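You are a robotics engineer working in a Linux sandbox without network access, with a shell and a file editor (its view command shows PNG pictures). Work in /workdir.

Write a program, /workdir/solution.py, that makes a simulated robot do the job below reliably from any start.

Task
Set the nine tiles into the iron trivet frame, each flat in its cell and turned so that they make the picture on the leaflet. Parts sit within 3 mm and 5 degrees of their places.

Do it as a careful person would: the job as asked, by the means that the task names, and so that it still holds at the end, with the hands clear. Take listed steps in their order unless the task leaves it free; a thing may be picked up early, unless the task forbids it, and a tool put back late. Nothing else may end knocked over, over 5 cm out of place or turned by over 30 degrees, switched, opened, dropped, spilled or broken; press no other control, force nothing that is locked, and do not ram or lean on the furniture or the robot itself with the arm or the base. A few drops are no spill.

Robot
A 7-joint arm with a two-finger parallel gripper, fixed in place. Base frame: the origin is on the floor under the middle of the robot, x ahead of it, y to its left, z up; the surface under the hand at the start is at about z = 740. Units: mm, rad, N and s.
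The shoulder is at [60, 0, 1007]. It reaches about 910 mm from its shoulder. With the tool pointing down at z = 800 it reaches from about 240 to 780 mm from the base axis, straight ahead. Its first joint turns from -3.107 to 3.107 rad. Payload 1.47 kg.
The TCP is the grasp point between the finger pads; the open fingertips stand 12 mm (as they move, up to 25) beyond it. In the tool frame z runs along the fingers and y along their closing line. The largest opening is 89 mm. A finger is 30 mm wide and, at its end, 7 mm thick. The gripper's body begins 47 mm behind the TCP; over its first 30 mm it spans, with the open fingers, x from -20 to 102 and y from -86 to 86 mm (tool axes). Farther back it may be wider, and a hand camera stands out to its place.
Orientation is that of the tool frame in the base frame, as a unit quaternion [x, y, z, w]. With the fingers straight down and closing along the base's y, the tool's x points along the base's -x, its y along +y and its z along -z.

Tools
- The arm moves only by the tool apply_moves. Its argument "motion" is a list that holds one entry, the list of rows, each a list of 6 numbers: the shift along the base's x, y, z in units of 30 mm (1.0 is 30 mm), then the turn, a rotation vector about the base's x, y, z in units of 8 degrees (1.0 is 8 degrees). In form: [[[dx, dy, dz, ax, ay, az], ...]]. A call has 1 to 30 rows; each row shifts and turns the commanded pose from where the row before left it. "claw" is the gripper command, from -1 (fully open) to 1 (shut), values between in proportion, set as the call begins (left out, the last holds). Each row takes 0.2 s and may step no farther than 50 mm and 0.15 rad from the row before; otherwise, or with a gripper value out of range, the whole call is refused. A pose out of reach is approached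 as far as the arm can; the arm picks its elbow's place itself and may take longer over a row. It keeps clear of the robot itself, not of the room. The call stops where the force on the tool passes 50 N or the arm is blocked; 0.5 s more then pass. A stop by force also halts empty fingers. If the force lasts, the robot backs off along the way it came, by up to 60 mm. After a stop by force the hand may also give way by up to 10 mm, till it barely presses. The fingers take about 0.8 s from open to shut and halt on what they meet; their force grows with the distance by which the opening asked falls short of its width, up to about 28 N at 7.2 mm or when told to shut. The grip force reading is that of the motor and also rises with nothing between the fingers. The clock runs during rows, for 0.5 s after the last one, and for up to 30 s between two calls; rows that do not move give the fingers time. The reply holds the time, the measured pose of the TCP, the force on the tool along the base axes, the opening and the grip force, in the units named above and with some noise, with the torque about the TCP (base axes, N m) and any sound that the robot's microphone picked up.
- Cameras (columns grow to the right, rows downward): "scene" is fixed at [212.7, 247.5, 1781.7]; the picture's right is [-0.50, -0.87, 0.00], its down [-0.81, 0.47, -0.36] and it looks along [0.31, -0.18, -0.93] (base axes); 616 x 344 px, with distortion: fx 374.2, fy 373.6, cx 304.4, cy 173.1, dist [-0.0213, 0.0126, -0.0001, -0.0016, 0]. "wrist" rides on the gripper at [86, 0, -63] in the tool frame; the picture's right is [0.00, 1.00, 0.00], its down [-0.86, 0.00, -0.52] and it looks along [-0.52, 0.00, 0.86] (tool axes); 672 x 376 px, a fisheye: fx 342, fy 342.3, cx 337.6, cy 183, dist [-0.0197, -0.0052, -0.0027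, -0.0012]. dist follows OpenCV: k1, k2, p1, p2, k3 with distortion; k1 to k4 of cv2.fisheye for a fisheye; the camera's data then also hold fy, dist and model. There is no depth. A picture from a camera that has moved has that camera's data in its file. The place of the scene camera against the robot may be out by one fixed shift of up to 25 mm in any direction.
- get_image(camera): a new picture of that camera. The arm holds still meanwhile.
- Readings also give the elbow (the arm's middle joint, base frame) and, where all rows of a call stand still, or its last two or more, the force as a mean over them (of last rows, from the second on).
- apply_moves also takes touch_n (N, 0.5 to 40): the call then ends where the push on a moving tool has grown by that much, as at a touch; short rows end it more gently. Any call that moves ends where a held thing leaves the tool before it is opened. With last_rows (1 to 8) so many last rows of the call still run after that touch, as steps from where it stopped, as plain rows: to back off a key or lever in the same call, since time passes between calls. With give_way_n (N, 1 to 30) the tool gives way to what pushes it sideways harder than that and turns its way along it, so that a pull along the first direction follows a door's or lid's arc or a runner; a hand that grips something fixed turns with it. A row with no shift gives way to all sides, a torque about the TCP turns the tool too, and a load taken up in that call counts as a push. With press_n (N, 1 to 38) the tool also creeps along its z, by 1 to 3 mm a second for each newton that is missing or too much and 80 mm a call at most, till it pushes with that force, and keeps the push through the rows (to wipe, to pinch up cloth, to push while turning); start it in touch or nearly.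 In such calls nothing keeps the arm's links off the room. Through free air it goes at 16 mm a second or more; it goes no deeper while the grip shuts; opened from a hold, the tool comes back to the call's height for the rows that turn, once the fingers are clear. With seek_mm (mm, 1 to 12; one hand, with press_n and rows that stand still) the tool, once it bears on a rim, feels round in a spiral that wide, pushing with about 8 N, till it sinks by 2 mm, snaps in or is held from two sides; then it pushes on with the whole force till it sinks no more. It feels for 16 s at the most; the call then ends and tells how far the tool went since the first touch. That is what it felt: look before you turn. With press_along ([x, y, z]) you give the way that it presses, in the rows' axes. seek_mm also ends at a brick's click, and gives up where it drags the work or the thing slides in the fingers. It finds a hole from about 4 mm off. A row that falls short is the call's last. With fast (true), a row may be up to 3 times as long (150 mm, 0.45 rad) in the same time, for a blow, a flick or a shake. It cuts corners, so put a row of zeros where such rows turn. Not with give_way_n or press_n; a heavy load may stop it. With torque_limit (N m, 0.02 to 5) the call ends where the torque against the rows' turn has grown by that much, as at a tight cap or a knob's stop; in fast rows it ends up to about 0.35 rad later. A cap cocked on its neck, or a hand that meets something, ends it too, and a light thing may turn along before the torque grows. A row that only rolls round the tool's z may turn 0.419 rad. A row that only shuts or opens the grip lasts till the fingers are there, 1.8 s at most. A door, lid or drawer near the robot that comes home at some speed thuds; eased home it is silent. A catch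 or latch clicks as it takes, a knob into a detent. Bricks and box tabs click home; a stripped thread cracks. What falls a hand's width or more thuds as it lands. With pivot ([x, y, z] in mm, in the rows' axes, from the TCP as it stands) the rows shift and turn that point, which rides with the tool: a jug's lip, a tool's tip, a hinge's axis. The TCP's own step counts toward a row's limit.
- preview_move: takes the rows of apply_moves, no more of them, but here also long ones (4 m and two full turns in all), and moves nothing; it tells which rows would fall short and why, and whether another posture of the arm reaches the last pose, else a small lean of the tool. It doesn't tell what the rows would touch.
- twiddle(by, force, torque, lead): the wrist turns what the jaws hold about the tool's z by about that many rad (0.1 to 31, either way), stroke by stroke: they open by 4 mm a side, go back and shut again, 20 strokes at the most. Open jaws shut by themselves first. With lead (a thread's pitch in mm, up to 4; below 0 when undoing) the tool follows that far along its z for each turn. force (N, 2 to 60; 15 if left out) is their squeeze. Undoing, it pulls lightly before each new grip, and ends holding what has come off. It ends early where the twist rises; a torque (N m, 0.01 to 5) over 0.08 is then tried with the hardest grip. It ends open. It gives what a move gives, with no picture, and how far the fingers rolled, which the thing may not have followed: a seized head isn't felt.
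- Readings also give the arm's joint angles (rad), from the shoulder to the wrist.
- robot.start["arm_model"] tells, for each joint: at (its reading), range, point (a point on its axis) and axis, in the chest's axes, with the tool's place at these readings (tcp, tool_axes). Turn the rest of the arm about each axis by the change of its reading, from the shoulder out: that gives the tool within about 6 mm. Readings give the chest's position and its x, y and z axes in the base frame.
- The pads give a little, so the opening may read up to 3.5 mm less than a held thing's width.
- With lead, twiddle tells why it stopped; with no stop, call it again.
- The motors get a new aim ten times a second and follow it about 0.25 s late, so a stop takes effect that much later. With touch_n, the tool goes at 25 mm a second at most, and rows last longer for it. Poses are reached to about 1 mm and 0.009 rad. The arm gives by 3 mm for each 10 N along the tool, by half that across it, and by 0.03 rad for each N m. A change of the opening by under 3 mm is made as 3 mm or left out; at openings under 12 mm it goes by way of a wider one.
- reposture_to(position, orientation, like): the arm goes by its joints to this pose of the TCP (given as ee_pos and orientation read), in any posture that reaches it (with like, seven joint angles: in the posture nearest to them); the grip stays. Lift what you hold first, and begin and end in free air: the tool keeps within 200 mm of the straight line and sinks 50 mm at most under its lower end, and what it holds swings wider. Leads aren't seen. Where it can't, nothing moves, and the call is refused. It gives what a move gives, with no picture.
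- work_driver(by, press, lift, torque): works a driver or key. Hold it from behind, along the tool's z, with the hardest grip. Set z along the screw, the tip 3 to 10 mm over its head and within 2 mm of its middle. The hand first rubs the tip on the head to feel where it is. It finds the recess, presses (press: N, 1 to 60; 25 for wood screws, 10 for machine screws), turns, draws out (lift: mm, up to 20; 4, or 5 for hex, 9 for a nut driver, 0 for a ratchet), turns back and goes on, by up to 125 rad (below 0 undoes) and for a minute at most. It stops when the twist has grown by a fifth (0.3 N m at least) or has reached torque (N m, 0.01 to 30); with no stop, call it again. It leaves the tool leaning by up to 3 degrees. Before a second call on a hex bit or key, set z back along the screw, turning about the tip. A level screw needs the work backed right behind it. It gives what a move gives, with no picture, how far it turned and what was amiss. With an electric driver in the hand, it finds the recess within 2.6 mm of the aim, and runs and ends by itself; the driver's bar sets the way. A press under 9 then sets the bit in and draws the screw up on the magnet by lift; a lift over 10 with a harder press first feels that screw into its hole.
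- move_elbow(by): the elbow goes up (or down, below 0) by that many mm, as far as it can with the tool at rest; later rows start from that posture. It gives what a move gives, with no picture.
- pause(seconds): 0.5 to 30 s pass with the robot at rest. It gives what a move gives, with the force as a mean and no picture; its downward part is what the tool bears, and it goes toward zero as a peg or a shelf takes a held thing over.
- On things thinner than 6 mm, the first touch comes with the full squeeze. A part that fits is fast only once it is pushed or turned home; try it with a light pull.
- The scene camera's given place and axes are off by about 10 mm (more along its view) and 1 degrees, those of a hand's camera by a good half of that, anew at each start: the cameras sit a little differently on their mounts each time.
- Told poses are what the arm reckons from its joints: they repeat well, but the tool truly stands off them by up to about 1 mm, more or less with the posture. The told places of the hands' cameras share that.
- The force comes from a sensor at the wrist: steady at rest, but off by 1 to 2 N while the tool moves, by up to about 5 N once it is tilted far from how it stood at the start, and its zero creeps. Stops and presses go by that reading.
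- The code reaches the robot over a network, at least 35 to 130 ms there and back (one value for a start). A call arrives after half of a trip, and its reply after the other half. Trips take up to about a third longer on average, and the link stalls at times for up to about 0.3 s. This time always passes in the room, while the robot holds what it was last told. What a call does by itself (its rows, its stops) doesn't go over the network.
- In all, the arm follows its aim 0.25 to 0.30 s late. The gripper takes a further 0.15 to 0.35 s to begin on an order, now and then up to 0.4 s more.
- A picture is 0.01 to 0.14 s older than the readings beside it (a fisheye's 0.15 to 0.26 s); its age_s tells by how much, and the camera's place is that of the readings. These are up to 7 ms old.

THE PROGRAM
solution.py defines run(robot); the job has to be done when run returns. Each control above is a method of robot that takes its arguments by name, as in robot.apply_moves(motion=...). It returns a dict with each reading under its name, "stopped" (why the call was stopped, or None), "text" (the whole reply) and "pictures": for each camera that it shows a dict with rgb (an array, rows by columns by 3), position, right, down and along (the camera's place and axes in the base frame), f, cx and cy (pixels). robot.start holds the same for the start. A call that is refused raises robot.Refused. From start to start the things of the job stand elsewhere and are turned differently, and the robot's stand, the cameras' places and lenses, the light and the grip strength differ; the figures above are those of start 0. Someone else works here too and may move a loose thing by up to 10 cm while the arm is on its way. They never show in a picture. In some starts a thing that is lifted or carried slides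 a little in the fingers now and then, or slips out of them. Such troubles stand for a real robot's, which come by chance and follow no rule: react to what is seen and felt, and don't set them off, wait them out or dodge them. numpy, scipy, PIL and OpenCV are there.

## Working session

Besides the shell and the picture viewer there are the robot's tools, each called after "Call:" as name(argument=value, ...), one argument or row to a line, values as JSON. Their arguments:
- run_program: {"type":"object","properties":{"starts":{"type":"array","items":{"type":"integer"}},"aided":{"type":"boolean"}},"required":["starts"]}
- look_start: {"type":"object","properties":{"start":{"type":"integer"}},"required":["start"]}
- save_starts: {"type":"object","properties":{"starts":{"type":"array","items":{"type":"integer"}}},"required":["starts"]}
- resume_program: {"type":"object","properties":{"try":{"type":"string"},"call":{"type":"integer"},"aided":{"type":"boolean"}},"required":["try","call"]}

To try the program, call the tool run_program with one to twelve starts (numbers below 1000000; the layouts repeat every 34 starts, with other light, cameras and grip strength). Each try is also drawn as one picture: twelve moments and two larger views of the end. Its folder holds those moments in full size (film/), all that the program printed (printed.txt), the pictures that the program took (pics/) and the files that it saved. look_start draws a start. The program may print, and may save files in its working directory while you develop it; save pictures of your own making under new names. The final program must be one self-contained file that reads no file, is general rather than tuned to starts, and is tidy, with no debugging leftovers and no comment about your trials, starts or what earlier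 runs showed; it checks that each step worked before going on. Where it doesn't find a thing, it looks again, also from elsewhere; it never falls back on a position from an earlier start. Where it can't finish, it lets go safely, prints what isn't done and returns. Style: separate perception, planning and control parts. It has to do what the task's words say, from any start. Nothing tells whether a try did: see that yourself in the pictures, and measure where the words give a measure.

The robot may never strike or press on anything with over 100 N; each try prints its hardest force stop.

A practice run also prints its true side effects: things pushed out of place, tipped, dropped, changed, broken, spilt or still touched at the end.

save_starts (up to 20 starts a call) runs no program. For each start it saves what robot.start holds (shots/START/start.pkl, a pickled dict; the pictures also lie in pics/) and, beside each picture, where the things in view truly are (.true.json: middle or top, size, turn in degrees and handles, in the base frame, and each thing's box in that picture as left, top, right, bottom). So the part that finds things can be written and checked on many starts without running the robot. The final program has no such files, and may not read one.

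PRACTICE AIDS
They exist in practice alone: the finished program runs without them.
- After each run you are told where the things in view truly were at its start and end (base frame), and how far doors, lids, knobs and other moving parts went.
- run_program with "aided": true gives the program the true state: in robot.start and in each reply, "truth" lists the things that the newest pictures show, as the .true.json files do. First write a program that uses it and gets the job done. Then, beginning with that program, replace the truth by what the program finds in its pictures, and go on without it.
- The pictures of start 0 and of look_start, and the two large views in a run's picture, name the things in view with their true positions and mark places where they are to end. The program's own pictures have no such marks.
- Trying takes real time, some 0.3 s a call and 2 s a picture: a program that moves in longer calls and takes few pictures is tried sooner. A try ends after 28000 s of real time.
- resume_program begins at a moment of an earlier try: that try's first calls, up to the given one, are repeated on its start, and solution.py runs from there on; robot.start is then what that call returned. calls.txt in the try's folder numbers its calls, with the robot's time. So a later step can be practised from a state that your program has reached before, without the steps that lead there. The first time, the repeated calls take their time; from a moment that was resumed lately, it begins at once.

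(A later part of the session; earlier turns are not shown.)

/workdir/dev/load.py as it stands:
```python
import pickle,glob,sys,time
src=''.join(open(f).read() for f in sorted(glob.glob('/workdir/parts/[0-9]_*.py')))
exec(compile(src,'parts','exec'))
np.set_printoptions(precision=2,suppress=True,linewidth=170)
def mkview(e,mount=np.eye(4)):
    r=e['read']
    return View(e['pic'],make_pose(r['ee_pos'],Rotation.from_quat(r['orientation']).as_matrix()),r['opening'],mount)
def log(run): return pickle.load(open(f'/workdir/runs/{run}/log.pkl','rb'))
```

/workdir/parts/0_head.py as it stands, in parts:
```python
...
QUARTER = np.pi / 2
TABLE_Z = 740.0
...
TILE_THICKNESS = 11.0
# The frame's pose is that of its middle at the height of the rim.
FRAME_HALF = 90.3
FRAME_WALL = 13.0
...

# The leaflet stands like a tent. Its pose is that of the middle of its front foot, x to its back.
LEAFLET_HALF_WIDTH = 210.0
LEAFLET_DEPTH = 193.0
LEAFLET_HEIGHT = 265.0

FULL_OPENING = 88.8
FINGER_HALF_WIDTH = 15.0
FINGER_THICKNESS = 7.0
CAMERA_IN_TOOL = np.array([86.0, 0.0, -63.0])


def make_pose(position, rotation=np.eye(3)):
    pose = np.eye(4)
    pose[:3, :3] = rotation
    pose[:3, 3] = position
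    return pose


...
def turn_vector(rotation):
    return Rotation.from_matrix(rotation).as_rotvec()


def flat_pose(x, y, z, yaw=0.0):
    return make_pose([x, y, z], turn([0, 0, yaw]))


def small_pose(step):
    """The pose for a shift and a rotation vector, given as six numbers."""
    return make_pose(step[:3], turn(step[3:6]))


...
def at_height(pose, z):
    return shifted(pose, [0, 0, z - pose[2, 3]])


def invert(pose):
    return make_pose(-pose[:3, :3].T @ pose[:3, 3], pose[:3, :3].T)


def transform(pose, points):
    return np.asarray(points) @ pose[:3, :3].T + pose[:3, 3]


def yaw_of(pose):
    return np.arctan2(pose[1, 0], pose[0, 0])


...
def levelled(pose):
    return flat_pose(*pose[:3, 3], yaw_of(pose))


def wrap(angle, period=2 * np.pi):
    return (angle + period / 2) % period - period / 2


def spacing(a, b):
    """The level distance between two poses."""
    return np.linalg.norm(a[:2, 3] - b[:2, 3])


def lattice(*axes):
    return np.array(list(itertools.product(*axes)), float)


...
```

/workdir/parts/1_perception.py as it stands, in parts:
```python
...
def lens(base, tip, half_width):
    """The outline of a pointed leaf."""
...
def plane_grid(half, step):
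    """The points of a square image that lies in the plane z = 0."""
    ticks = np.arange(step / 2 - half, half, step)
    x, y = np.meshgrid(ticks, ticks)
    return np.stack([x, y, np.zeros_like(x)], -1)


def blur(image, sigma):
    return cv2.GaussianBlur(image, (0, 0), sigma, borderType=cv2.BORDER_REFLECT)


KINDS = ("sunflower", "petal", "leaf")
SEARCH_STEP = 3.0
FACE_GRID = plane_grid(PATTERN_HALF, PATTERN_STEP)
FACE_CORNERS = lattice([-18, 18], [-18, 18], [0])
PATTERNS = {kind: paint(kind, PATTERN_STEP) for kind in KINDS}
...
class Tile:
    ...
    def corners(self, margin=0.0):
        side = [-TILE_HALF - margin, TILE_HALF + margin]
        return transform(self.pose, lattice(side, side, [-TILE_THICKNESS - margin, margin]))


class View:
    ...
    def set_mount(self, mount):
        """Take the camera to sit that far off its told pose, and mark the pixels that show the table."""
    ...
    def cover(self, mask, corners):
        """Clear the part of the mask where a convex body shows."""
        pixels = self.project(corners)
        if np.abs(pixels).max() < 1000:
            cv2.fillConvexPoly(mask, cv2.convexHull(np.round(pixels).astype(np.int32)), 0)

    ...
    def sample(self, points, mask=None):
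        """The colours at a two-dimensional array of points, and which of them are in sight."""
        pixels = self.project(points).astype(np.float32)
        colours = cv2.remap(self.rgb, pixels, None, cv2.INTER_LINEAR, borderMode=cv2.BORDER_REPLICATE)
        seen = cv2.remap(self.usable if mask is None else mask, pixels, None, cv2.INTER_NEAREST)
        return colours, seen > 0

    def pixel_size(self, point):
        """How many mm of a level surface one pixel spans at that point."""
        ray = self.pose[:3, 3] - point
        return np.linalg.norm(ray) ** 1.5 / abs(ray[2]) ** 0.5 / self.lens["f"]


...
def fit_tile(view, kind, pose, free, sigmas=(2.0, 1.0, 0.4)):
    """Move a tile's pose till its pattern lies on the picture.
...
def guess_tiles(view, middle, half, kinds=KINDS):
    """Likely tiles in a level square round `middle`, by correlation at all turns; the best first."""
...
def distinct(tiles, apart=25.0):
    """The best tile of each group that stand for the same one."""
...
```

View /workdir/dev/a.png

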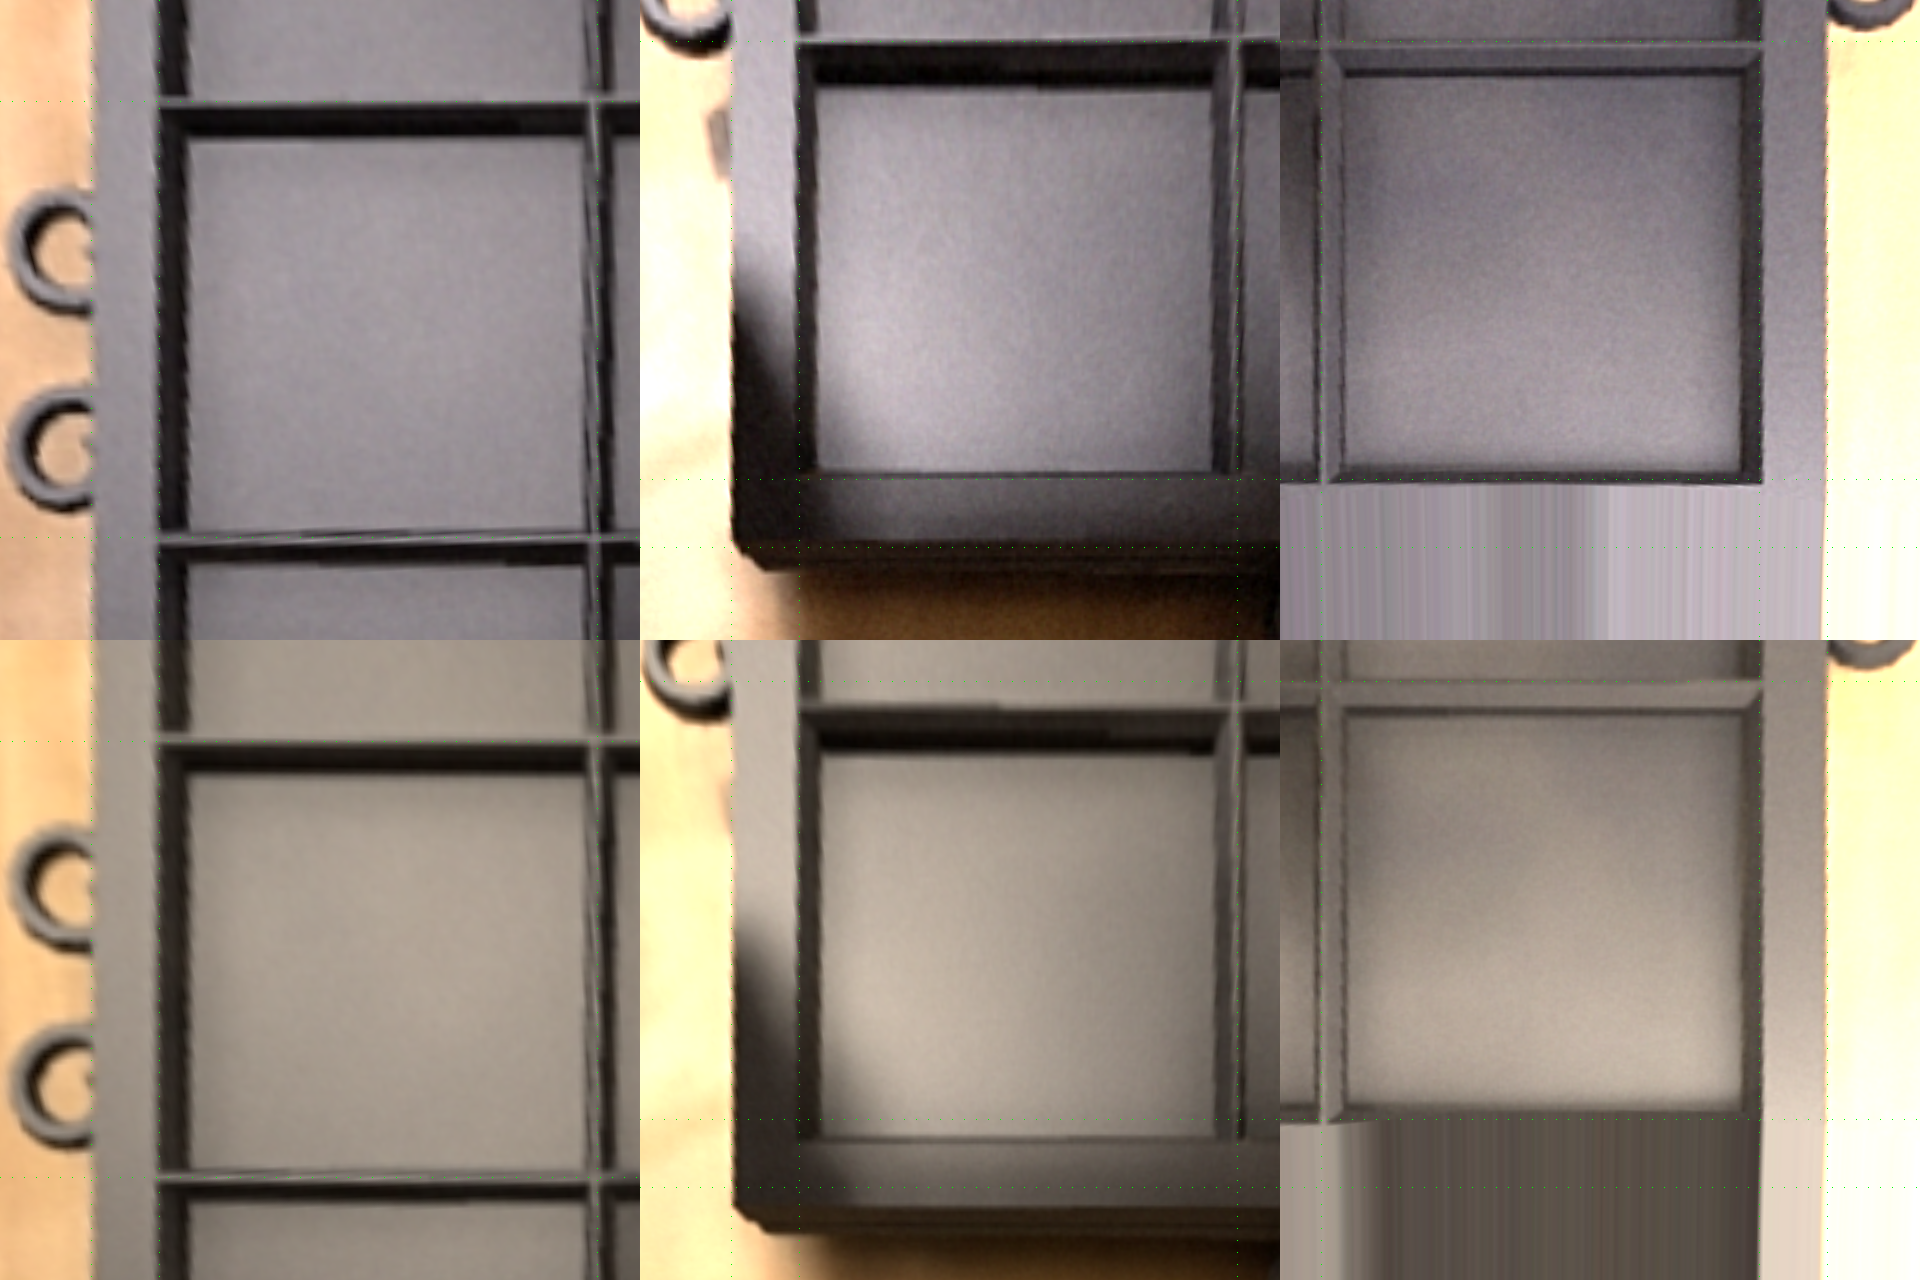

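```bash
cd /workdir && python - <<'EOF'
import pickle,numpy as np
for s in range(0,34,3):
    d=pickle.load(open(f'shots/{s}/start.pkl','rb'))
    print(s,d['chest position'],d['chest axes'][0],d['ee_pos'],d['joint angles'],d['opening'])
print(d.keys())
EOF
cat runs/006_start0/printed.txt | cut -c1-330 | tail -32
```

```text
0 [0.1, 0.0, 1006.9] [1.0, -0.0002, 0.0] [478.2, -223.1, 1014.1] [-0.447, -0.012, -0.042, 1.918, 0.0, 1.234, 2.653] 88.8
3 [0.0, -0.0, 1007.2] [1.0, 0.0, 0.0] [389.3, 40.7, 1085.3] [1.328, -0.829, -0.763, 2.128, -0.536, 1.667, -2.443] 88.8
6 [0.0, 0.0, 1007.0] [1.0, -0.0002, 0.0] [325.3, 271.7, 1007.4] [0.77, -0.325, 0.024, 2.253, 0.01, 1.215, -2.351] 88.8
9 [-0.1, 0.0, 1007.1] [1.0, -0.0002, 0.0] [435.3, 309.1, 993.3] [0.611, 0.04, 0.08, 1.92, -0.003, 1.183, -2.449] 88.8
12 [0.0, 0.1, 1007.1] [1.0, -0.0002, 0.0] [455.3, 86.3, 1087.2] [1.607, -0.639, -1.002, 1.925, -0.531, 1.593, -2.445] 88.8
15 [-0.1, -0.1, 1007.0] [1.0, -0.0002, 0.0] [401.5, -208.0, 1071.5] [-0.742, -0.271, 0.168, 2.018, 0.044, 1.395, 2.555] 88.9
18 [-0.1, 0.1, 1007.1] [1.0, -0.0002, 0.0] [457.9, -71.2, 1053.2] [-1.656, -0.775, 1.049, 2.012, 0.653, 1.58, 2.386] 88.7
21 [0.0, 0.0, 1007.2] [1.0, -0.0002, 0.0] [294.4, 414.1, 1076.7] [1.051, -0.01, 0.003, 1.74, 0.003, 1.412, -2.087] 88.8
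24 [-0.0, -0.1, 1007.2] [1.0, -0.0002, 0.0] [447.3, -27.3, 1057.0] [1.358, -0.798, -0.99, 2.049, -0.641, 1.599, -2.623] 88.8
27 [-0.1, -0.0, 1007.1] [1.0, -0.0002, 0.0] [461.5, 268.6, 1017.2] [0.513, 0.017, 0.079, 1.876, -0.002, 1.248, -2.55] 88.9
30 [0.0, 0.0, 1007.0] [1.0, -0.0002, 0.0] [453.8, -88.0, 1046.7] [-1.696, -0.775, 1.056, 2.028, 0.653, 1.567, 2.34] 88.8
33 [0.1, 0.1, 1007.1] [1.0, -0.0002, 0.0] [488.2, -216.1, 1000.4] [-0.443, 0.014, -0.024, 1.929, 0.0, 1.199, 2.674] 88.8
dict_keys(['stopped', 'text', 't', 'ee_pos', 'orientation', 'ft_force', 'moment', 'opening', 'finger_force', 'joint angles', 'elbow', 'chest position', 'chest axes', 'pictures', 'arm_model'])
go [669.9 349.3 732.6] err [-29.21 -99.38  25.67] [-2.000e-04  2.700e-03  3.966e-01] q [2.744, -0.92, -2.32, 1.861, -1.632, 0.415, 1.11] stopped in row 11: the force on the tool passed its limit at 77 N (the readings are from after the stop); the commanded pose is now the measured one F [-0.2, 0.0, 0.9] o 88.8 0.4 t 22.4
go [669.9 349.3 762.6] err [-0.91 -0.28 -0.83] [ 0.001  -0.0058  0.0015] q [3.025, -1.141, -2.162, 1.527, -1.681, 0.908, 1.48] None F [0.0, -0.2, 0.4] o 88.8 0.1 t 24.0
go [555   0 850] err [ 0.4 -0.3  0.4] [-0.004  0.002 -0.002] q [1.941, -0.874, -1.721, 2.028, -0.967, 1.178, 0.649] None F [0.0, -0.1, 0.2] o 0.0 20.7 t 26.6
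claw 1.00 [ 5.554e+02 -2.000e-01  8.504e+02] err [0. 0. 0.] [0. 0. 0.] q [1.941, -0.874, -1.721, 2.028, -0.967, 1.178, 0.649] None F [-0.1, 0.0, 0.3] o 0.0 21.8 t 28.2
go [555   0 795] err [-0.4 -0.6 -0.7] [0.004 0.006 0.   ] q [2.0, -0.934, -1.848, 2.053, -1.061, 1.082, 0.688] None F [-0.2, -0.2, -0.1] o 0.0 21.9 t 29.2
go [555   0 770] err [-0.1 -0.4 12.3] [ 0.    -0.004  0.   ] q [2.014, -0.944, -1.878, 2.059, -1.093, 1.056, 0.703] stopped in row 15: the force on the tool changed by as much as was asked; the commanded pose now lies on the row's line, as far along as the tool got F [-0.2, 0.1, 0.3] o 0.0 21.5 t 32.8
TOUCH [554.9, -0.4, 782.3]
go [555   0 795] err [ 0.2 -0.2  0.2] [ 0.    -0.004 -0.002] q [1.998, -0.927, -1.848, 2.058, -1.066, 1.073, 0.695] None F [0.2, 0.1, -0.1] o 0.0 21.7 t 33.6
go [555  27 795] err [0.  0.2 0.1] [-0.002  0.006  0.002] q [2.065, -0.927, -1.854, 2.046, -1.054, 1.086, 0.738] None F [0.2, 0.4, 0.0] o 0.0 21.0 t 34.3
go [555  27 770] err [-0.2  0.4 17.2] [-0.002  0.006  0.004] q [2.075, -0.937, -1.873, 2.047, -1.07, 1.072, 0.744] stopped in row 11: the force on the tool changed by as much as was asked; the commanded pose now lies on the row's line, as far along as the tool got F [-0.2, 0.0, 0.5] o 0.0 22.0 t 37.1
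TOUCH [554.8, 27.4, 787.2]
go [555  27 795] err [-0.5 -0.1 -0.1] [ 0.002 -0.002 -0.002] q [2.056, -0.925, -1.852, 2.056, -1.061, 1.072, 0.745] None F [-0.2, -0.2, 0.0] o 0.0 22.0 t 37.8
go [555  87 795] err [ 0.2  0.5 -0.5] [ 0.     0.002 -0.004] q [2.204, -0.929, -1.869, 2.025, -1.052, 1.077, 0.857] None F [0.2, 0.0, -0.2] o 0.0 21.4 t 38.8
go [555  87 770] err [ 0.9  0.4 17.6] [ 0.002  0.    -0.002] q [2.213, -0.939, -1.887, 2.025, -1.066, 1.065, 0.86] stopped in row 10: the force on the tool changed by as much as was asked; the commanded pose now lies on the row's line, as far along as the tool got F [0.1, -0.1, 0.1] o 0.0 21.0 t 41.4
TOUCH [555.9, 87.4, 787.6]
go [555  87 795] err [-1.2  0.  -0.3] [0.002 0.    0.006] q [2.199, -0.929, -1.868, 2.032, -1.054, 1.075, 0.848] None F [0.1, 0.1, 0.2] o 0.0 21.3 t 42.2
go [555 160 795] err [ 1.1 -1.2  0.3] [-0.008  0.006 -0.006] q [2.403, -0.944, -1.901, 1.946, -1.04, 1.103, 0.974] None F [0.0, -0.2, 0.3] o 0.0 21.5 t 43.2
go [480 200 795] err [-0.6  1.3 -0.1] [ 0.    -0.004  0.004] q [2.36, -0.862, -1.817, 2.178, -1.049, 1.018, 1.152] None F [0.2, -0.1, 0.0] o 0.0 21.0 t 44.4
go [480 200 775] err [ 0.3  0.  -0.6] [ 0.    -0.002  0.004] q [2.393, -0.888, -1.876, 2.175, -1.091, 0.986, 1.169] None F [-0.1, 0.0, 0.1] o 0.0 21.4 t 45.2
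go [480 200 755] err [ 0.7 -0.3  9.5] [ 0.    -0.004  0.004] q [2.409, -0.901, -1.904, 2.175, -1.114, 0.97, 1.178] stopped in row 13: the force on the tool changed by as much as was asked; the commanded pose now lies on the row's line, as far along as the tool got F [0.1, -0.2, 0.5] o 0.0 21.8 t 48.3
TOUCH [480.7, 199.7, 764.5]
go [480 200 775] err [-0.4 -0.3 -0.2] [ 0.006  0.004 -0.006] q [2.389, -0.888, -1.874, 2.175, -1.082, 0.986, 1.169] None F [0.0, 0.2, 0.1] o 0.0 22.0 t 49.0
go [450 150 820] err [-0.4  0.5 -0.3] [-0.004  0.     0.002] q [2.068, -0.787, -1.639, 2.344, -0.986, 1.019, 1.07] None F [0.1, -0.1, -0.2] o 67.2 0.0 t 50.6
go [393 111 800] err [-0.2  0.1  1.2] [ 0.0018 -0.0035  0.0005] q [1.801, -0.967, -1.515, 2.571, -1.176, 1.098, 0.194] None F [-0.1, 0.0, 0.0] o 67.2 0.1 t 52.5
go [393 111 770] err [ 0.   0.2 -0.5] [-0.0019  0.008  -0.0013] q [1.88, -0.958, -1.646, 2.56, -1.248, 1.037, 0.223] None F [-0.2, -0.2, 0.3] o 67.2 0.0 t 53.6
go [393 111 770] err [ 0.5 -0.5 -0.3] [ 0.0018 -0.0035 -0.0013] q [1.868, -0.97, -1.641, 2.569, -1.271, 1.037, 0.232] None F [-0.2, 0.0, 0.0] o 49.9 28.6 t 56.0
go [393 111 815] err [-0.2  0.3  0.8] [-0.0001  0.0045 -0.0013] q [1.78, -0.955, -1.463, 2.56, -1.117, 1.124, 0.169] None F [0.0, 0.0, -0.6] o 49.9 27.9 t 57.2
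go [555   0 815] err [ 0.7  0.2 -0.9] [-0.006  0.004  0.002] q [1.983, -0.92, -1.798, 2.044, -1.04, 1.126, 0.681] None F [0.1, -0.1, -0.3] o 49.9 27.6 t 59.4
go [555   0 797] err [-0.7 -0.3  0.2] [0.002 0.    0.002] q [1.99, -0.939, -1.834, 2.058, -1.072, 1.091, 0.693] None F [0.2, -0.1, -0.1] o 49.9 28.3 t 60.5
go [555   0 778] err [-0.3  0.1  9.6] [-0.002 -0.004  0.002] q [2.004, -0.948, -1.857, 2.059, -1.094, 1.073, 0.705] stopped in row 13: the force on the tool changed by as much as was asked; the commanded pose now lies on the row's line, as far along as the tool got F [-0.1, -0.4, 0.2] o 49.9 28.1 t 63.7
claw -0.35 [5.547e+02 1.000e-01 7.876e+02] err [0. 0. 0.] [0. 0. 0.] q [2.004, -0.948, -1.857, 2.059, -1.094, 1.073, 0.705] None F [0.0, -0.1, 0.0] o 60.0 0.1 t 65.7
go [555   0 830] err [-0.5 -0.   0.5] [-0.002 -0.006 -0.006] q [1.953, -0.894, -1.761, 2.051, -1.009, 1.134, 0.675] None F [-0.2, -0.1, -0.2] o 60.0 0.1 t 66.5
```

```bash
cd /workdir && python - <<'EOF'
import re
p='parts/0_head.py';s=open(p).read()
a=s.index('FRAME_HALF =');b=s.index('# The leaflet stands')
s=s[:a]+'''FRAME_HALF = 90.5
FRAME_HEIGHT = 23.0
FRAME_WALL = 8.2
SCROLL_REACH = 107.0
SCROLL_HALF_WIDTH = 22.0
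CELL_PITCH = 55.0
CELL_DEPTH = 5.0

'''+s[b:]
s=s.replace('''FULL_OPENING = 88.8
FINGER_HALF_WIDTH = 15.0
FINGER_THICKNESS = 7.0
CAMERA_IN_TOOL = np.array([86.0, 0.0, -63.0])
''','''# The tool's x points to the camera's side, its y along the closing line, its z along the fingers.
FULL_OPENING = 88.8
FINGER_HALF_WIDTH = 15.0
FINGER_THICKNESS = 7.0
SHOULDER = np.array([60.0, 0.0, 1007.0])
''')
s=s.replace('''def wrap(angle''','''def bearing_of(pose):
    """The direction in which a pose lies, seen from the shoulder."""
    return np.arctan2(pose[1, 3] - SHOULDER[1], pose[0, 3] - SHOULDER[0])


def wrap(angle''')
s=s.replace('''def lattice(''','''def mismatch(a, b):
    """The distance and the angle between two poses."""
    return np.linalg.norm(a[:3, 3] - b[:3, 3]), np.linalg.norm(turn_vector(a[:3, :3].T @ b[:3, :3]))


def lattice(''')
s+='''

def box_surface(x, y, z, step):
    """Points on the faces of a box that spans these three ranges."""
    ticks = [np.linspace(low, high, int(np.ceil(abs(high - low) / step)) + 1) for low, high in (x, y, z)]
    points = lattice(*ticks)
    return points[np.any([np.isin(points[:, axis], ticks[axis][[0, -1]]) for axis in range(3)], axis=0)]


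@dataclass
class Solid:
    """A convex body, given by the outward normals of its faces and their distances from its pose."""
    pose: np.ndarray
    normals: np.ndarray
    offsets: np.ndarray

    def distance(self, points):
        """How far the nearest point is outside (at least), or below nought inside."""
        heights = transform(invert(self.pose), points) @ self.normals.T - self.offsets
        return float(heights.max(1).min())


def slab(pose, half_x, half_y, depth):
    """A box with the pose in the middle of its top."""
    return Solid(pose, np.vstack([np.eye(3), -np.eye(3)]), np.array([half_x, half_y, 0, half_x, half_y, depth]))


def leaflet_solid(pose):
    rise, run = np.array([LEAFLET_HEIGHT, LEAFLET_DEPTH / 2]) / np.hypot(LEAFLET_HEIGHT, LEAFLET_DEPTH / 2)
    return Solid(pose, np.array([[-rise, 0, run], [rise, 0, run], [0, 1, 0], [0, -1, 0], [0, 0, 1]]),
                 np.array([0, rise * LEAFLET_DEPTH, LEAFLET_HALF_WIDTH, LEAFLET_HALF_WIDTH, LEAFLET_HEIGHT]))
'''
open(p,'w').write(s)

p='parts/1_perception.py';s=open(p).read()
s+='''

def square_up(view, pose):
    """A sunflower's rays repeat every 30 degrees: take the turn with which its corners are amber."""
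    def amber(candidate):
        colours, seen = view.sample(transform(candidate, lattice([-21, 21], [-21, 21], [0]))[None])
        return np.mean(seen * (colours[..., 1] - colours[..., 2]) / (colours.sum(-1) + 20))

    return max((pose @ flat_pose(0, 0, 0, twelfths * np.pi / 6) for twelfths in (0, -1, 1)), key=amber)


def over_frame(point, frame, margin=0.0):
    return np.abs(transform(invert(frame), point)[:2]).max() < FRAME_HALF + margin


def find_tiles(view, middle, half, frame=None, leaflet=None, free=False):
    """The tiles that show in a level square round `middle`; those over the frame lie at its height."""
    eye, found = view.pose[:3, 3], []
    for guess in distinct(guess_tiles(view, middle, half))[:16]:
        pose, ray = guess.pose, guess.pose[:3, 3] - eye
        if guess.score < 0.45:
            break
        if leaflet is not None and leaflet_solid(leaflet).distance(eye + np.linspace(0, 1, 99)[:, None] * ray) < 0:
            continue
        if frame is not None:
            raised = eye + ray * (frame[2, 3] + TILE_THICKNESS - CELL_DEPTH - eye[2]) / ray[2]
            if over_frame(raised, frame):
                pose = make_pose(raised, pose[:3, :3])
        tile = fit_tile(view, guess.kind, pose, False, (2.0, 1.0))
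        if tile.kind == "sunflower":
            tile = fit_tile(view, tile.kind, square_up(view, tile.pose), False, (1.0,))
        if free:
            tile = fit_tile(view, tile.kind, tile.pose, True)
        if tile.score > SURE_SCORE:
            found.append(tile)
    return distinct(found, 15.0)
'''
s=s.replace('SEARCH_STEP = 3.0\n','SEARCH_STEP = 3.0\nSURE_SCORE = 0.72\n')
open(p,'w').write(s)
EOF
cat > parts/2_frame.py <<'EOF'


# ---- Table, frame and leaflet -----------------------------------------------

MAP_MIDDLE = (600.0, 0.0)
MAP_HALF = 640.0
MAP_STEP = 4.0
MAP_GRID = plane_grid(MAP_HALF, MAP_STEP)


def warmth(colours):
    """High on the wooden table, about nought on iron and on paper."""
    return np.log((colours[..., 0] + 6) / (colours[..., 2] + 6))


def wood_warmth(views):
    samples = [view.sample(transform(flat_pose(*MAP_MIDDLE, TABLE_Z), plane_grid(300, 20))) for view in views]
    return np.median(np.concatenate([warmth(colours)[seen] for colours, seen in samples]))


def is_bare(views, place):
    """Whether most of the views that show that place of the table show plain wood there."""
    wood, votes = wood_warmth(views), []
    for view in views:
        colours, seen = view.sample(transform(flat_pose(*place, TABLE_Z), plane_grid(55, 5)))
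        if seen.mean() > 0.9:
            votes.append(np.mean(np.abs(warmth(colours)[seen] - wood) < 0.3) > 0.97)
    return 2 * sum(votes) > len(votes)


def turned_maps(views, z, yaws):
    """For each yaw a level plane at that height, and what each view shows on it."""
    maps = [view.sample(transform(flat_pose(*MAP_MIDDLE, z), MAP_GRID)) for view in views]
    maps = [np.dstack([colours, seen.astype(np.float32)]) for colours, seen in maps]
    for yaw in yaws:
        warp = cv2.getRotationMatrix2D(((len(MAP_GRID) - 1) / 2,) * 2, np.degrees(yaw), 1.0)
        turned = [cv2.warpAffine(image, warp, MAP_GRID.shape[:2]) for image in maps]
        yield flat_pose(*MAP_MIDDLE, z, yaw), [(image[..., :3], image[..., 3] > 0.99) for image in turned]


def slid(image, distance, axis):
    """The map as seen that many mm farther along x (axis 0) or y (axis 1)."""
    return np.roll(image, -round(distance / MAP_STEP), 1 - axis)


def edge_score(maps, step_of, axis, gap, length):
    """How much of a line across `axis` shows a step, from 0 to 1, as a mean over the views."""
    total = count = 0
    for colours, seen in maps:
        both = slid(seen, -gap, axis) & slid(seen, gap, axis)
        total = total + both * np.clip(step_of(slid(colours, -gap, axis), slid(colours, gap, axis)), 0, 1)
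        count = count + both
    size = round(length / MAP_STEP) | 1
    return cv2.blur((total / np.maximum(count, 1)).astype(np.float32), (size, 3) if axis else (3, size))


def peak(planes, scores, least):
    """The pose in the middle of the highest peak of these scored planes, or None if it is too low."""
    scores = np.array(scores)
    if scores.max() < least:
        return None
    top = np.nonzero(scores > 0.95 * scores.max())
    weights = scores[top] - 0.95 * scores.max()
    poses = [planes[index] @ flat_pose(*MAP_GRID[row, column]) for index, row, column in zip(*top)]
    best = poses[np.argmax(weights)]
    weights *= [spacing(pose, best) < 50 and mismatch(pose, best)[1] < 0.3 for pose in poses]
    print('peak %.2f' % scores.max(), file=LOG) #DEBUG
    return flat_pose(*np.average([[*pose[:3, 3], yaw_of(pose)] for pose in poses], 0, weights))


def find_frame(views):
    """The rough pose of the square that has wood on all four sides, or None."""
    planes, scores = [], []
    for plane, maps in turned_maps(views, TABLE_Z + FRAME_HEIGHT, np.radians(np.arange(-45, 45, 5))):
        sides = []
        for axis, way in itertools.product((0, 1), (-1, 1)):
            score = edge_score(maps, lambda a, b: way * (warmth(b) - warmth(a)) / 0.5, axis, 16, 2 * FRAME_HALF)
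            sides.append(slid(blur(score, 2), way * FRAME_HALF, axis))
        planes.append(plane)
        scores.append((np.mean(sides, 0) + np.min(sides, 0)) / 2)
    return peak(planes, scores, 0.3)


def find_leaflet(views, frame):
    """The line behind the frame where wood gives way to paper, which is colder and bluer, or None."""
    wood = wood_warmth(views)

    def to_paper(near, far):
        bluer = np.log((far[..., 2] + 6) / (near[..., 2] + 6))
        return np.tanh(np.minimum(np.minimum(warmth(near), wood) - warmth(far), bluer) / 0.2)

    planes, scores = [], []
    for plane, maps in turned_maps(views, TABLE_Z, np.radians(np.arange(-44, 45, 1.5))):
        behind = transform(plane, MAP_GRID)[..., 0] > frame[0, 3]
        planes.append(plane)
        scores.append(behind * edge_score(maps, to_paper, 0, 4, 2 * LEAFLET_HALF_WIDTH))
    return peak(planes, scores, 0.3)


@dataclass
class Outline:
    """Rays of one view that graze the frame, each with the edge that it grazes, in the frame's axes."""
    rays: np.ndarray
    points: np.ndarray
    ways: np.ndarray
    focal_length: float

    def errors(self, frame_in_camera):
        """How far each ray misses its edge, in pixels."""
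        normals = np.cross(transform(frame_in_camera, self.points), self.ways @ frame_in_camera[:3, :3].T)
        return self.focal_length * (normals * self.rays).sum(1) / np.linalg.norm(normals, axis=1)


def step_in_profile(profile, in_sight, pixel):
    """The index at which a row of colours steps from iron to wood; a pixel spans that many entries."""
    width = 2 * int(max(2.2 * pixel, 5))
    if len(profile) < width + 3:
        return None
    rise = warmth(profile[width:]) - warmth(profile[:-width])
    rise = rise * (np.convolve(in_sight, np.ones(width + 1), "valid") > width) * (warmth(profile[:-width]) < 0.5)
    start = int(np.argmax(rise * np.clip(profile[width:, 0] - profile[:-width, 0], 1, None)))
    if start in (0, len(rise) - 1) or rise[start - 1:start + 2].min() < 0.15:
        return None
    window = profile[start:start + width + 1]
    change = window[-1] - window[0]
    share = np.clip((window - window[0]) @ change / (change @ change), 0, 1)
    return start + width + 0.5 - share.sum()


def trace_outline(view, frame, reach, tiles=()):
    """Find the frame's outline within `reach` of where it should show, but not behind these tiles."""
    mask = view.usable.copy()
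    for tile in tiles:
        view.cover(mask, tile.corners(0.5))
    stations = np.arange(SCROLL_HALF_WIDTH + 4, FRAME_HALF - 1 - reach / 2, 3.0)
    stations = np.r_[-stations, stations]
    step = 0.2
    across = FRAME_HALF + np.arange(-reach - 2, reach + 2, step)
    marks, points, ways = [], [], []
    for quarters in range(4):
        side = flat_pose(0, 0, 0, quarters * QUARTER)
        wall_shows = transform(invert(frame @ side), view.pose[:3, 3])[0] > FRAME_HALF
        z = -FRAME_WALL if wall_shows else 0.0
        grid = np.stack(np.broadcast_arrays(across, np.add.outer(stations, [-1, 0, 1]).reshape(-1, 1), z), -1)
        colours, seen = view.sample(transform(frame @ side, grid), mask)
        profiles = colours.reshape(len(stations), 3, -1, 3).mean(1)
        for station, profile, in_sight in zip(stations, profiles, seen.reshape(len(stations), 3, -1).all(1)):
            point = transform(side, [FRAME_HALF, station, z])
            index = step_in_profile(profile, in_sight, view.pixel_size(transform(frame, point)) / step)
            if index is not None:
                marks.append(transform(side, [across[0] + index * step, station, z]))
                points.append(point)
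                ways.append(side[:3, 1])
    rays = transform(invert(view.pose) @ frame, np.reshape(marks, (-1, 3)))
    return Outline(rays / np.linalg.norm(rays, axis=1, keepdims=True), np.reshape(points, (-1, 3)),
                   np.reshape(ways, (-1, 3)), view.lens["f"])


def tempered(errors, scale):
    """Errors with the outliers' weight taken down."""
    return scale * np.arcsinh(errors / scale)


def fit_frame(view, frame, tiles):
    """The frame's pose as this view shows it, near the pose given, or None if it isn't there."""
    stiffness = 1 / np.array([1.2, 1.2, 0.8, 0.003, 0.003, 0.005])
    step = np.zeros(6)
    for reach in (5.0, 2.0):
        outline = trace_outline(view, frame @ small_pose(step), reach, tiles)

        def errors(values):
            return outline.errors(invert(view.pose) @ frame @ small_pose(values))

        step = least_squares(lambda values: np.r_[tempered(errors(values), reach / 4), stiffness * values],
                             step, x_scale=1 / stiffness).x
    fitting = np.abs(errors(step)) < 0.8
    support = np.abs(outline.ways[fitting]).sum(0)[:2]
    print('  frame fit', step[:3].round(2), np.degrees(step[3:]).round(2), support, len(fitting), file=LOG) #DEBUG
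    return frame @ small_pose(step) if support.min() >= 4 and fitting.sum() >= max(20, 0.6 * len(fitting)) else None


def fit_mount(views, frame, mount, reaches):
    """How far the camera sits off its told pose, and the frame's pose, from views of the empty frame.

    The third value is the share of the outline's points that fit both.
    """
    stiffness = 1 / np.array([8, 8, 12, 0.02, 0.02, 0.02, 100, 100, 0.3, 0.002, 0.002, 1])
    level = at_height(levelled(frame), TABLE_Z + FRAME_HEIGHT)
    values = np.r_[mount[:3, 3], turn_vector(mount[:3, :3]), np.zeros(6)]
    for reach in reaches:
        for view in views:
            view.set_mount(small_pose(values[:6]))
        outlines = [trace_outline(view, level @ small_pose(values[6:]), reach) for view in views]

        def errors(values):
            mount, frame = small_pose(values[:6]), level @ small_pose(values[6:])
            return np.concatenate([outline.errors(invert(view.told @ mount) @ frame)
                                   for view, outline in zip(views, outlines)])

        values = least_squares(lambda values: np.r_[0.3 * tempered(errors(values), reach / 2), stiffness * values],
                               values, x_scale="jac").x
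    left = np.abs(errors(values))
    print('mount', values[:3].round(2), np.degrees(values[3:6]).round(2), 'frame', (level @ small_pose(values[6:]))[:3, 3].round(1), np.degrees(values[9:]).round(2), [len(o.rays) for o in outlines], np.percentile(left, [50, 90]).round(2), file=LOG) #DEBUG
    return small_pose(values[:6]), level @ small_pose(values[6:]), np.sum(left < 3) / max(len(left), 40 * len(views))
EOF
sed -i 's/^exec(compile/LOG=sys.stdout\nexec(compile/' dev/load.py
cat > dev/t8.py <<'EOF'
exec(open('/workdir/dev/load.py').read())
import json
M=pickle.load(open('dev/mounts.pkl','rb'))
for s in [0,5,7,12,18,23,26,30]:
    L=log(f'007_start{s}')
    V=[mkview(e) for e in L[:3]];print('==',s,M[s][:3,3],np.degrees(turn_vector(M[s][:3,:3])))
    t0=time.time();f=find_frame(V);m,f,q=fit_mount(V,f,np.eye(4),(20,10,6));t1=time.time()
    C=[mkview(e) for e in L if 'frame' in e]
    if C: m,f,q=fit_mount([C[i] for i in (0,3,6,2,5)],f,m,(12,6,3))
    for v in V:v.set_mount(m)
    t2=time.time();l=find_leaflet(V,f)
    print(q,None if l is None else (transform(l,[96.5,0,0])[:2],'%.1f'%np.degrees(yaw_of(l))),'%.1f %.1f %.1f'%(t1-t0,t2-t1,time.time()-t2))
    if s in(0,23):
        for v in C: v.set_mount(m);fit_frame(v,f,[])
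EOF
python dev/t8.py; python - <<'EOF'
import json,glob
for s in range(34):
    for f in glob.glob(f'/workdir/shots/{s}/pics/*.true.json'):
        l=[t for t in json.load(open(f))['things'] if t['name']=='leaflet']
        if l: print(s,l[0]['centre'][:2],l[0]['yaw']+90,end='; ');break
EOF
```

```text
== 0 [-1.67  3.63  8.3 ] [ 0.22  1.09 -0.24]
peak 0.79
mount [-1.28  7.33 11.42] [-0.05  0.1  -0.01] frame [550.9   4.6 763. ] [ 0.02  0.02 -0.67] [137, 168, 115] [0.48 2.25]
mount [1.11 3.96 8.44] [0.35 0.02 0.39] frame [556.1   0.9 763. ] [ 0.02 -0.01 -0.46] [121, 78, 126, 77, 106] [0.26 0.54]
peak 0.72
1.0 (array([ 817.4 , -126.47]), '-0.5') 0.6 0.3 0.6
  frame fit [ 0.09  0.1  -0.08] [0.01 0.04 0.04] [42. 77.] 119
  frame fit [-0.41 -3.6  -0.07] [-0.01  0.11  0.11] [34. 52.] 91
  frame fit [-0.08 -0.13 -0.24] [ 0.01  0.01 -0.02] [35. 42.] 77
  frame fit [-0.17 -0.25  0.06] [-0.01  0.01  0.07] [43. 34.] 77
  frame fit [-0.5   0.63  0.21] [ 0.03 -0.07  0.21] [34. 42.] 76
  frame fit [-0.16 -0.04 -0.08] [-0.02 -0.01  0.04] [31. 75.] 106
  frame fit [ 0.27 -0.03  0.35] [ 0.02 -0.04  0.05] [42. 84.] 126
== 5 [ 0.04  3.43 -3.09] [-0.67 -0.29  0.68]
peak 0.77
mount [-1.72 12.32  1.79] [-0.99 -0.62  0.07] frame [545.3   6.  763. ] [ 0.02  0.02 -0.03] [115, 167, 131] [0.47 1.4 ]
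mount [-7.2   9.8   0.69] [-0.6  -0.29  0.57] frame [549.    8.1 763. ] [-0.02  0.01 -0.46] [72, 82, 36, 49, 35] [0.12 0.3 ]
peak 0.64
0.9963503649635036 (array([844.93, -10.85]), '-11.0') 0.5 0.2 0.5
== 7 [  0.48   3.88 -11.58] [-0.28 -0.43  0.59]
peak 0.74
mount [ -0.65   6.5  -11.37] [-0.19 -0.41  0.05] frame [702.3   1.7 763. ] [ 0.02  0.02 -0.23] [152, 168, 168] [0.27 1.2 ]
peak 0.79
1.0 (array([991.06,   5.67]), '4.0') 0.5 0.0 0.5
== 12 [3.37 4.11 4.37] [ 0.74  0.79 -0.37]
peak 0.75
mount [-1.17  3.71  5.7 ] [ 0.32 -0.   -0.94] frame [603.3  11.1 763. ] [0.06 0.02 1.43] [149, 168, 156] [0.37 2.01]
mount [4.69 4.22 4.76] [0.75 0.4  0.08] frame [606.2   1.2 763. ] [ 0.   -0.03 -1.13] [114, 78, 114, 78, 111] [0.2  0.54]
peak 0.71
1.0 (array([913.53, -33.39]), '-2.0') 0.6 0.2 0.5
== 18 [-6.56 -0.73 -7.37] [-0.75  0.49  0.34]
peak 0.74
mount [-2.36  6.49 -3.7 ] [-0.51 -0.27  0.31] frame [551.1  52.2 763. ] [ 0.03  0.01 -0.47] [117, 168, 105] [0.36 1.94]
mount [-6.01 -0.16 -7.58] [-0.59  0.17  0.5 ] frame [555.3  50.8 763. ] [-0.   -0.05 -0.26] [122, 99, 127, 92, 132] [0.28 0.63]
peak 0.65
0.9982517482517482 (array([835.28, 146.01]), '-9.5') 0.5 0.2 0.5
== 23 [-4.27 -2.95 11.64] [-0.5   0.69 -0.38]
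peak 0.80
mount [-1.63 -0.77  9.43] [-0.8  -0.05 -0.46] frame [702.5 -99.8 763. ] [0.05 0.   0.64] [147, 153, 158] [0.44 1.04]
mount [-4.38 -2.4  11.08] [-0.3   0.68 -0.2 ] frame [ 706.9 -100.5  763. ] [-0.04  0.   -0.08] [126, 83, 120, 79, 109] [0.71 2.36]
peak 0.73
1.0 (array([942.25, -78.43]), '2.5') 0.6 0.3 0.5
  frame fit [-0.29  0.66 -1.02] [-0.06 -0.19  0.  ] [42. 84.] 126
  frame fit [-0.12 -2.7   0.67] [ 0.01 -0.02  0.  ] [38. 45.] 90
  frame fit [-0.16 -0.25  0.48] [-0.09 -0.26 -0.17] [36. 43.] 80
  frame fit [-0.08  0.23 -0.01] [-0.26 -0.06  0.12] [42. 38.] 81
  frame fit [0.24 0.14 0.17] [0.01 0.13 0.06] [34. 43.] 78
  frame fit [-0.14 -0.49 -0.55] [ 0.08  0.23 -0.04] [36. 77.] 113
  frame fit [0.73 0.58 1.45] [ 0.11 -0.07  0.1 ] [42. 77.] 119
== 26 [ 1.35 -2.43 15.47] [ 0.38  0.47 -0.32]
peak 0.80
mount [-1.02 -1.91 14.88] [ 0.08 -0.16 -0.53] frame [706.  -45.3 763. ] [ 0.05 -0.    0.61] [168, 132, 143] [0.2  0.77]
mount [ 1.21 -2.85 15.1 ] [ 0.11  0.45 -0.26] frame [706.9 -51.9 763. ] [-0.    0.06 -0.19] [125, 78, 125, 77, 91] [0.58 2.28]
peak 0.67
0.9798387096774194 (array([1002.55,   -2.76]), '5.5') 0.6 0.3 0.5
== 30 [-4.84  2.96  1.77] [-0.6  -0.02  0.96]
peak 0.80
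mount [-4.15  4.94  1.9 ] [-0.06 -0.18  0.5 ] frame [655.3  52.6 763. ] [ 0.04  0.   -0.31] [168, 168, 150] [0.23 0.62]
mount [-4.33  3.68  1.56] [-0.33 -0.1   0.6 ] frame [655.1  49.9 763. ] [-0.03  0.07 -0.27] [114, 83, 114, 81, 124] [0.29 0.66]
peak 0.74
1.0 (array([944.24, -65.95]), '-11.0') 0.6 0.2 0.5
0 [813.0, -125.0] 0.0; 14 [838.0, 56.0] -11.0; 
```

```bash
cd /workdir && python - <<'EOF'
p='parts/2_frame.py';s=open(p).read()
a=s.index('def step_in_profile');b=s.index('def fit_frame')
s=s[:a]+'''def step_in_profile(profile, in_sight, pixel):
    """Where a row of colours steps from iron to something warmer, and whether that is brighter.

    A pixel spans that many entries of the row. Returns None if there is no such step.
    """
    width = 2 * int(max(2.2 * pixel, 5))
    if len(profile) < width + 3:
        return None
    rise = warmth(profile[width:]) - warmth(profile[:-width])
    rise = rise * (np.convolve(in_sight, np.ones(width + 1), "valid") > width) * (warmth(profile[:-width]) < 0.5)
    start = int(np.argmax(rise * np.linalg.norm(profile[width:] - profile[:-width], axis=1)))
    if start in (0, len(rise) - 1) or rise[start - 1:start + 2].min() < 0.15:
        return None
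    window = profile[start:start + width + 1]
    change = window[-1] - window[0]
    share = np.clip((window - window[0]) @ change / (change @ change), 0, 1)
    return start + width + 0.5 - share.sum(), change[1] > 0


def trace_outline(view, frame, reach, tiles=()):
    """Find the frame's outline within `reach` of where it should show, but not behind these tiles.

    Where an outer wall faces the camera, the step shows at its top (to darker) or its foot (to brighter).
    """
    mask = view.usable.copy()
    for tile in tiles:
        view.cover(mask, tile.corners(0.5))
    stations = np.arange(SCROLL_HALF_WIDTH + 4, FRAME_HALF - 1 - reach / 2, 3.0)
    stations = np.r_[-stations, stations]
    marks, points, ways, step = [], [], [], 0.2
    for quarters in range(4):
        side = flat_pose(0, 0, 0, quarters * QUARTER)
        eye = transform(invert(frame @ side), view.pose[:3, 3])
        wall = max(0.0, (eye[0] - FRAME_HALF) * FRAME_WALL / eye[2])
        across = FRAME_HALF + np.arange(-reach - 2, reach + 2 + wall, step)
        grid = np.stack(np.broadcast_arrays(across, np.add.outer(stations, [-1, 0, 1]).reshape(-1, 1), 0), -1)
        colours, seen = view.sample(transform(frame @ side, grid), mask)
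        profiles = colours.reshape(len(stations), 3, -1, 3).mean(1)
        for station, profile, in_sight in zip(stations, profiles, seen.reshape(len(stations), 3, -1).all(1)):
            pixel = view.pixel_size(transform(frame @ side, [FRAME_HALF, station, 0]))
            found = step_in_profile(profile, in_sight, pixel / step)
            if found is not None:
                index, brighter = found
                marks.append(transform(side, [across[0] + index * step, station, 0]))
                points.append(transform(side, [FRAME_HALF, station, -FRAME_WALL if wall and brighter else 0]))
                ways.append(side[:3, 1])
    rays = transform(invert(view.pose) @ frame, np.reshape(marks, (-1, 3)))
    return Outline(rays / np.linalg.norm(rays, axis=1, keepdims=True), np.reshape(points, (-1, 3)),
                   np.reshape(ways, (-1, 3)), view.lens["f"])


def fit_robustly(errors, values, spreads):
    """The values that best explain these errors (pixels) and lie within about these spreads of nought."""
    for _ in range(2):
        scale = 0.4 + 1.5 * np.median(np.abs(np.r_[errors(values), 0]))
        values = least_squares(lambda trial: np.r_[scale * np.arcsinh(errors(trial) / scale), trial / spreads],
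                               values, x_scale="jac").x
    return values


'''+s[b:]
s=s.replace('''    stiffness = 1 / np.array([1.2, 1.2, 0.8, 0.003, 0.003, 0.005])
''','')
s=s.replace('''        step = least_squares(lambda values: np.r_[tempered(errors(values), reach / 4), stiffness * values],
                             step, x_scale=1 / stiffness).x
''','''        step = fit_robustly(errors, step, np.array([1.2, 1.2, 0.8, 0.003, 0.003, 0.005]))
''')
s=s.replace('''    stiffness = 1 / np.array([8, 8, 12, 0.02, 0.02, 0.02, 100, 100, 0.3, 0.002, 0.002, 1])
''','''    spreads = 0.3 * np.array([8, 8, 12, 0.02, 0.02, 0.02, 100, 100, 0.3, 0.002, 0.002, 1])
''')
s=s.replace('''        values = least_squares(lambda values: np.r_[0.3 * tempered(errors(values), reach / 2), stiffness * values],
                               values, x_scale="jac").x
''','''        values = fit_robustly(errors, values, spreads)
''').replace('40 * len(views)','70 * len(views)')
open(p,'w').write(s)
EOF
sed -i 's/(12,6,3)/(20,10,5,3)/' dev/t8.py; python dev/t8.py | grep -v peak
```

```text
== 0 [-1.67  3.63  8.3 ] [ 0.22  1.09 -0.24]
mount [-0.61  5.06  9.97] [-0.04  0.21  0.14] frame [552.8   2.9 763. ] [ 0.01  0.01 -0.75] [141, 168, 140] [0.22 2.14]
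mount [1.07 3.95 8.4 ] [0.36 0.04 0.37] frame [556.1   0.9 763. ] [ 0.02 -0.01 -0.36] [121, 77, 126, 77, 106] [0.23 0.56]
1.0 (array([ 817.4 , -126.44]), '-0.5') 0.6 0.4 0.5
  frame fit [ 0.09  0.13 -0.05] [0.01 0.04 0.05] [42. 77.] 119
  frame fit [-0.4  -0.14 -0.06] [-0.02  0.1   0.12] [33. 56.] 98
  frame fit [-0.09 -0.12 -0.21] [ 0.01  0.01 -0.02] [35. 42.] 77
  frame fit [-0.14 -0.25  0.08] [-0.01  0.01  0.08] [43. 34.] 77
  frame fit [-0.45  0.58  0.24] [ 0.02 -0.07  0.21] [34. 42.] 76
  frame fit [-0.13 -0.05 -0.05] [-0.03 -0.01  0.04] [31. 75.] 106
  frame fit [ 0.3  -0.07  0.37] [ 0.02 -0.04  0.06] [42. 84.] 126
== 5 [ 0.04  3.43 -3.09] [-0.67 -0.29  0.68]
mount [-1.11  8.14 -1.36] [-0.67 -0.36  0.27] frame [551.2   2.5 763. ] [ 0.01  0.01 -0.26] [138, 168, 139] [0.2  2.18]
mount [ 0.2   3.7  -3.12] [-0.57 -0.32  0.5 ] frame [556.2   0.8 763. ] [-0.01  0.02 -0.18] [102, 87, 102, 83, 125] [0.14 0.34]
1.0 (array([856.62, -13.57]), '-11.0') 0.6 0.4 0.5
== 7 [  0.48   3.88 -11.58] [-0.28 -0.43  0.59]
mount [ -0.24   5.31 -12.24] [-0.18 -0.31  0.19] frame [703.8  -0.2 763. ] [ 0.    0.01 -0.44] [168, 168, 168] [0.19 0.79]
0.998015873015873 (array([991.7,   1.3]), '4.0') 0.6 0.0 0.5
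== 12 [3.37 4.11 4.37] [ 0.74  0.79 -0.37]
mount [1.09 4.9  5.05] [ 0.43  0.12 -0.65] frame [603.    7.5 763. ] [0.02 0.01 1.15] [162, 168, 158] [0.22 0.74]
mount [4.75 4.26 4.81] [0.75 0.37 0.12] frame [606.2   1.2 763. ] [-0.   -0.03 -0.92] [114, 78, 114, 78, 111] [0.18 0.55]
1.0 (array([913.54, -32.9 ]), '-2.0') 0.6 0.4 0.5
== 18 [-6.56 -0.73 -7.37] [-0.75  0.49  0.34]
mount [-3.18  2.27 -5.15] [-0.53 -0.19  0.32] frame [554.8  52.2 763. ] [ 0.03  0.01 -0.44] [128, 160, 135] [0.37 1.56]
mount [-6.06 -0.23 -7.6 ] [-0.6   0.18  0.48] frame [555.3  50.8 763. ] [-0.   -0.05 -0.27] [126, 106, 126, 91, 132] [0.27 0.63]
1.0 (array([834.41, 146.43]), '-9.5') 0.6 0.4 0.5
== 23 [-4.27 -2.95 11.64] [-0.5   0.69 -0.38]
mount [-0.02  3.92 10.29] [-0.65 -0.   -0.28] frame [ 698.5 -101.4  763. ] [0.01 0.01 0.49] [168, 168, 157] [0.32 0.66]
mount [-4.35 -2.4  11.1 ] [-0.31  0.68 -0.2 ] frame [ 706.9 -100.5  763. ] [-0.04  0.02  0.07] [126, 84, 118, 79, 111] [0.68 2.42]
1.0 (array([942.25, -78.39]), '2.5') 0.6 0.5 0.5
  frame fit [-0.29  0.62 -1.01] [-0.07 -0.19 -0.  ] [42. 84.] 126
  frame fit [-0.14  1.09  0.66] [-0.03 -0.05  0.  ] [35. 53.] 98
  frame fit [-0.19 -0.26  0.49] [-0.1  -0.28 -0.16] [36. 42.] 80
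  frame fit [-0.14  0.24 -0.01] [-0.26 -0.06  0.12] [43. 38.] 81
  frame fit [0.25 0.22 0.16] [0.01 0.12 0.07] [34. 43.] 78
  frame fit [-0.13 -0.45 -0.52] [ 0.09  0.23 -0.04] [37. 77.] 114
  frame fit [0.74 0.67 1.46] [ 0.12 -0.08  0.1 ] [42. 77.] 119
== 26 [ 1.35 -2.43 15.47] [ 0.38  0.47 -0.32]
mount [-0.44  0.13 15.48] [ 0.09 -0.22 -0.55] frame [703.9 -44.8 763. ] [0.03 0.   0.6 ] [168, 168, 168] [0.21 0.69]
mount [ 1.32 -2.81 15.17] [ 0.13  0.41 -0.25] frame [706.9 -51.9 763. ] [ 0.    0.07 -0.22] [123, 80, 125, 77, 98] [0.54 2.27]
0.9840954274353877 (array([1003.1 ,   -1.32]), '5.0') 0.6 0.4 0.5
== 30 [-4.84  2.96  1.77] [-0.6  -0.02  0.96]
mount [-3.75  2.66  1.38] [-0.12 -0.16  0.55] frame [657.2  52.  763. ] [ 0.03  0.   -0.42] [167, 168, 168] [0.19 0.64]
mount [-4.37  3.63  1.54] [-0.33 -0.08  0.58] frame [655.1  49.9 763. ] [-0.02  0.06 -0.13] [115, 86, 114, 81, 124] [0.28 0.68]
1.0 (array([944.26, -65.87]), '-11.0') 0.6 0.4 0.5
```

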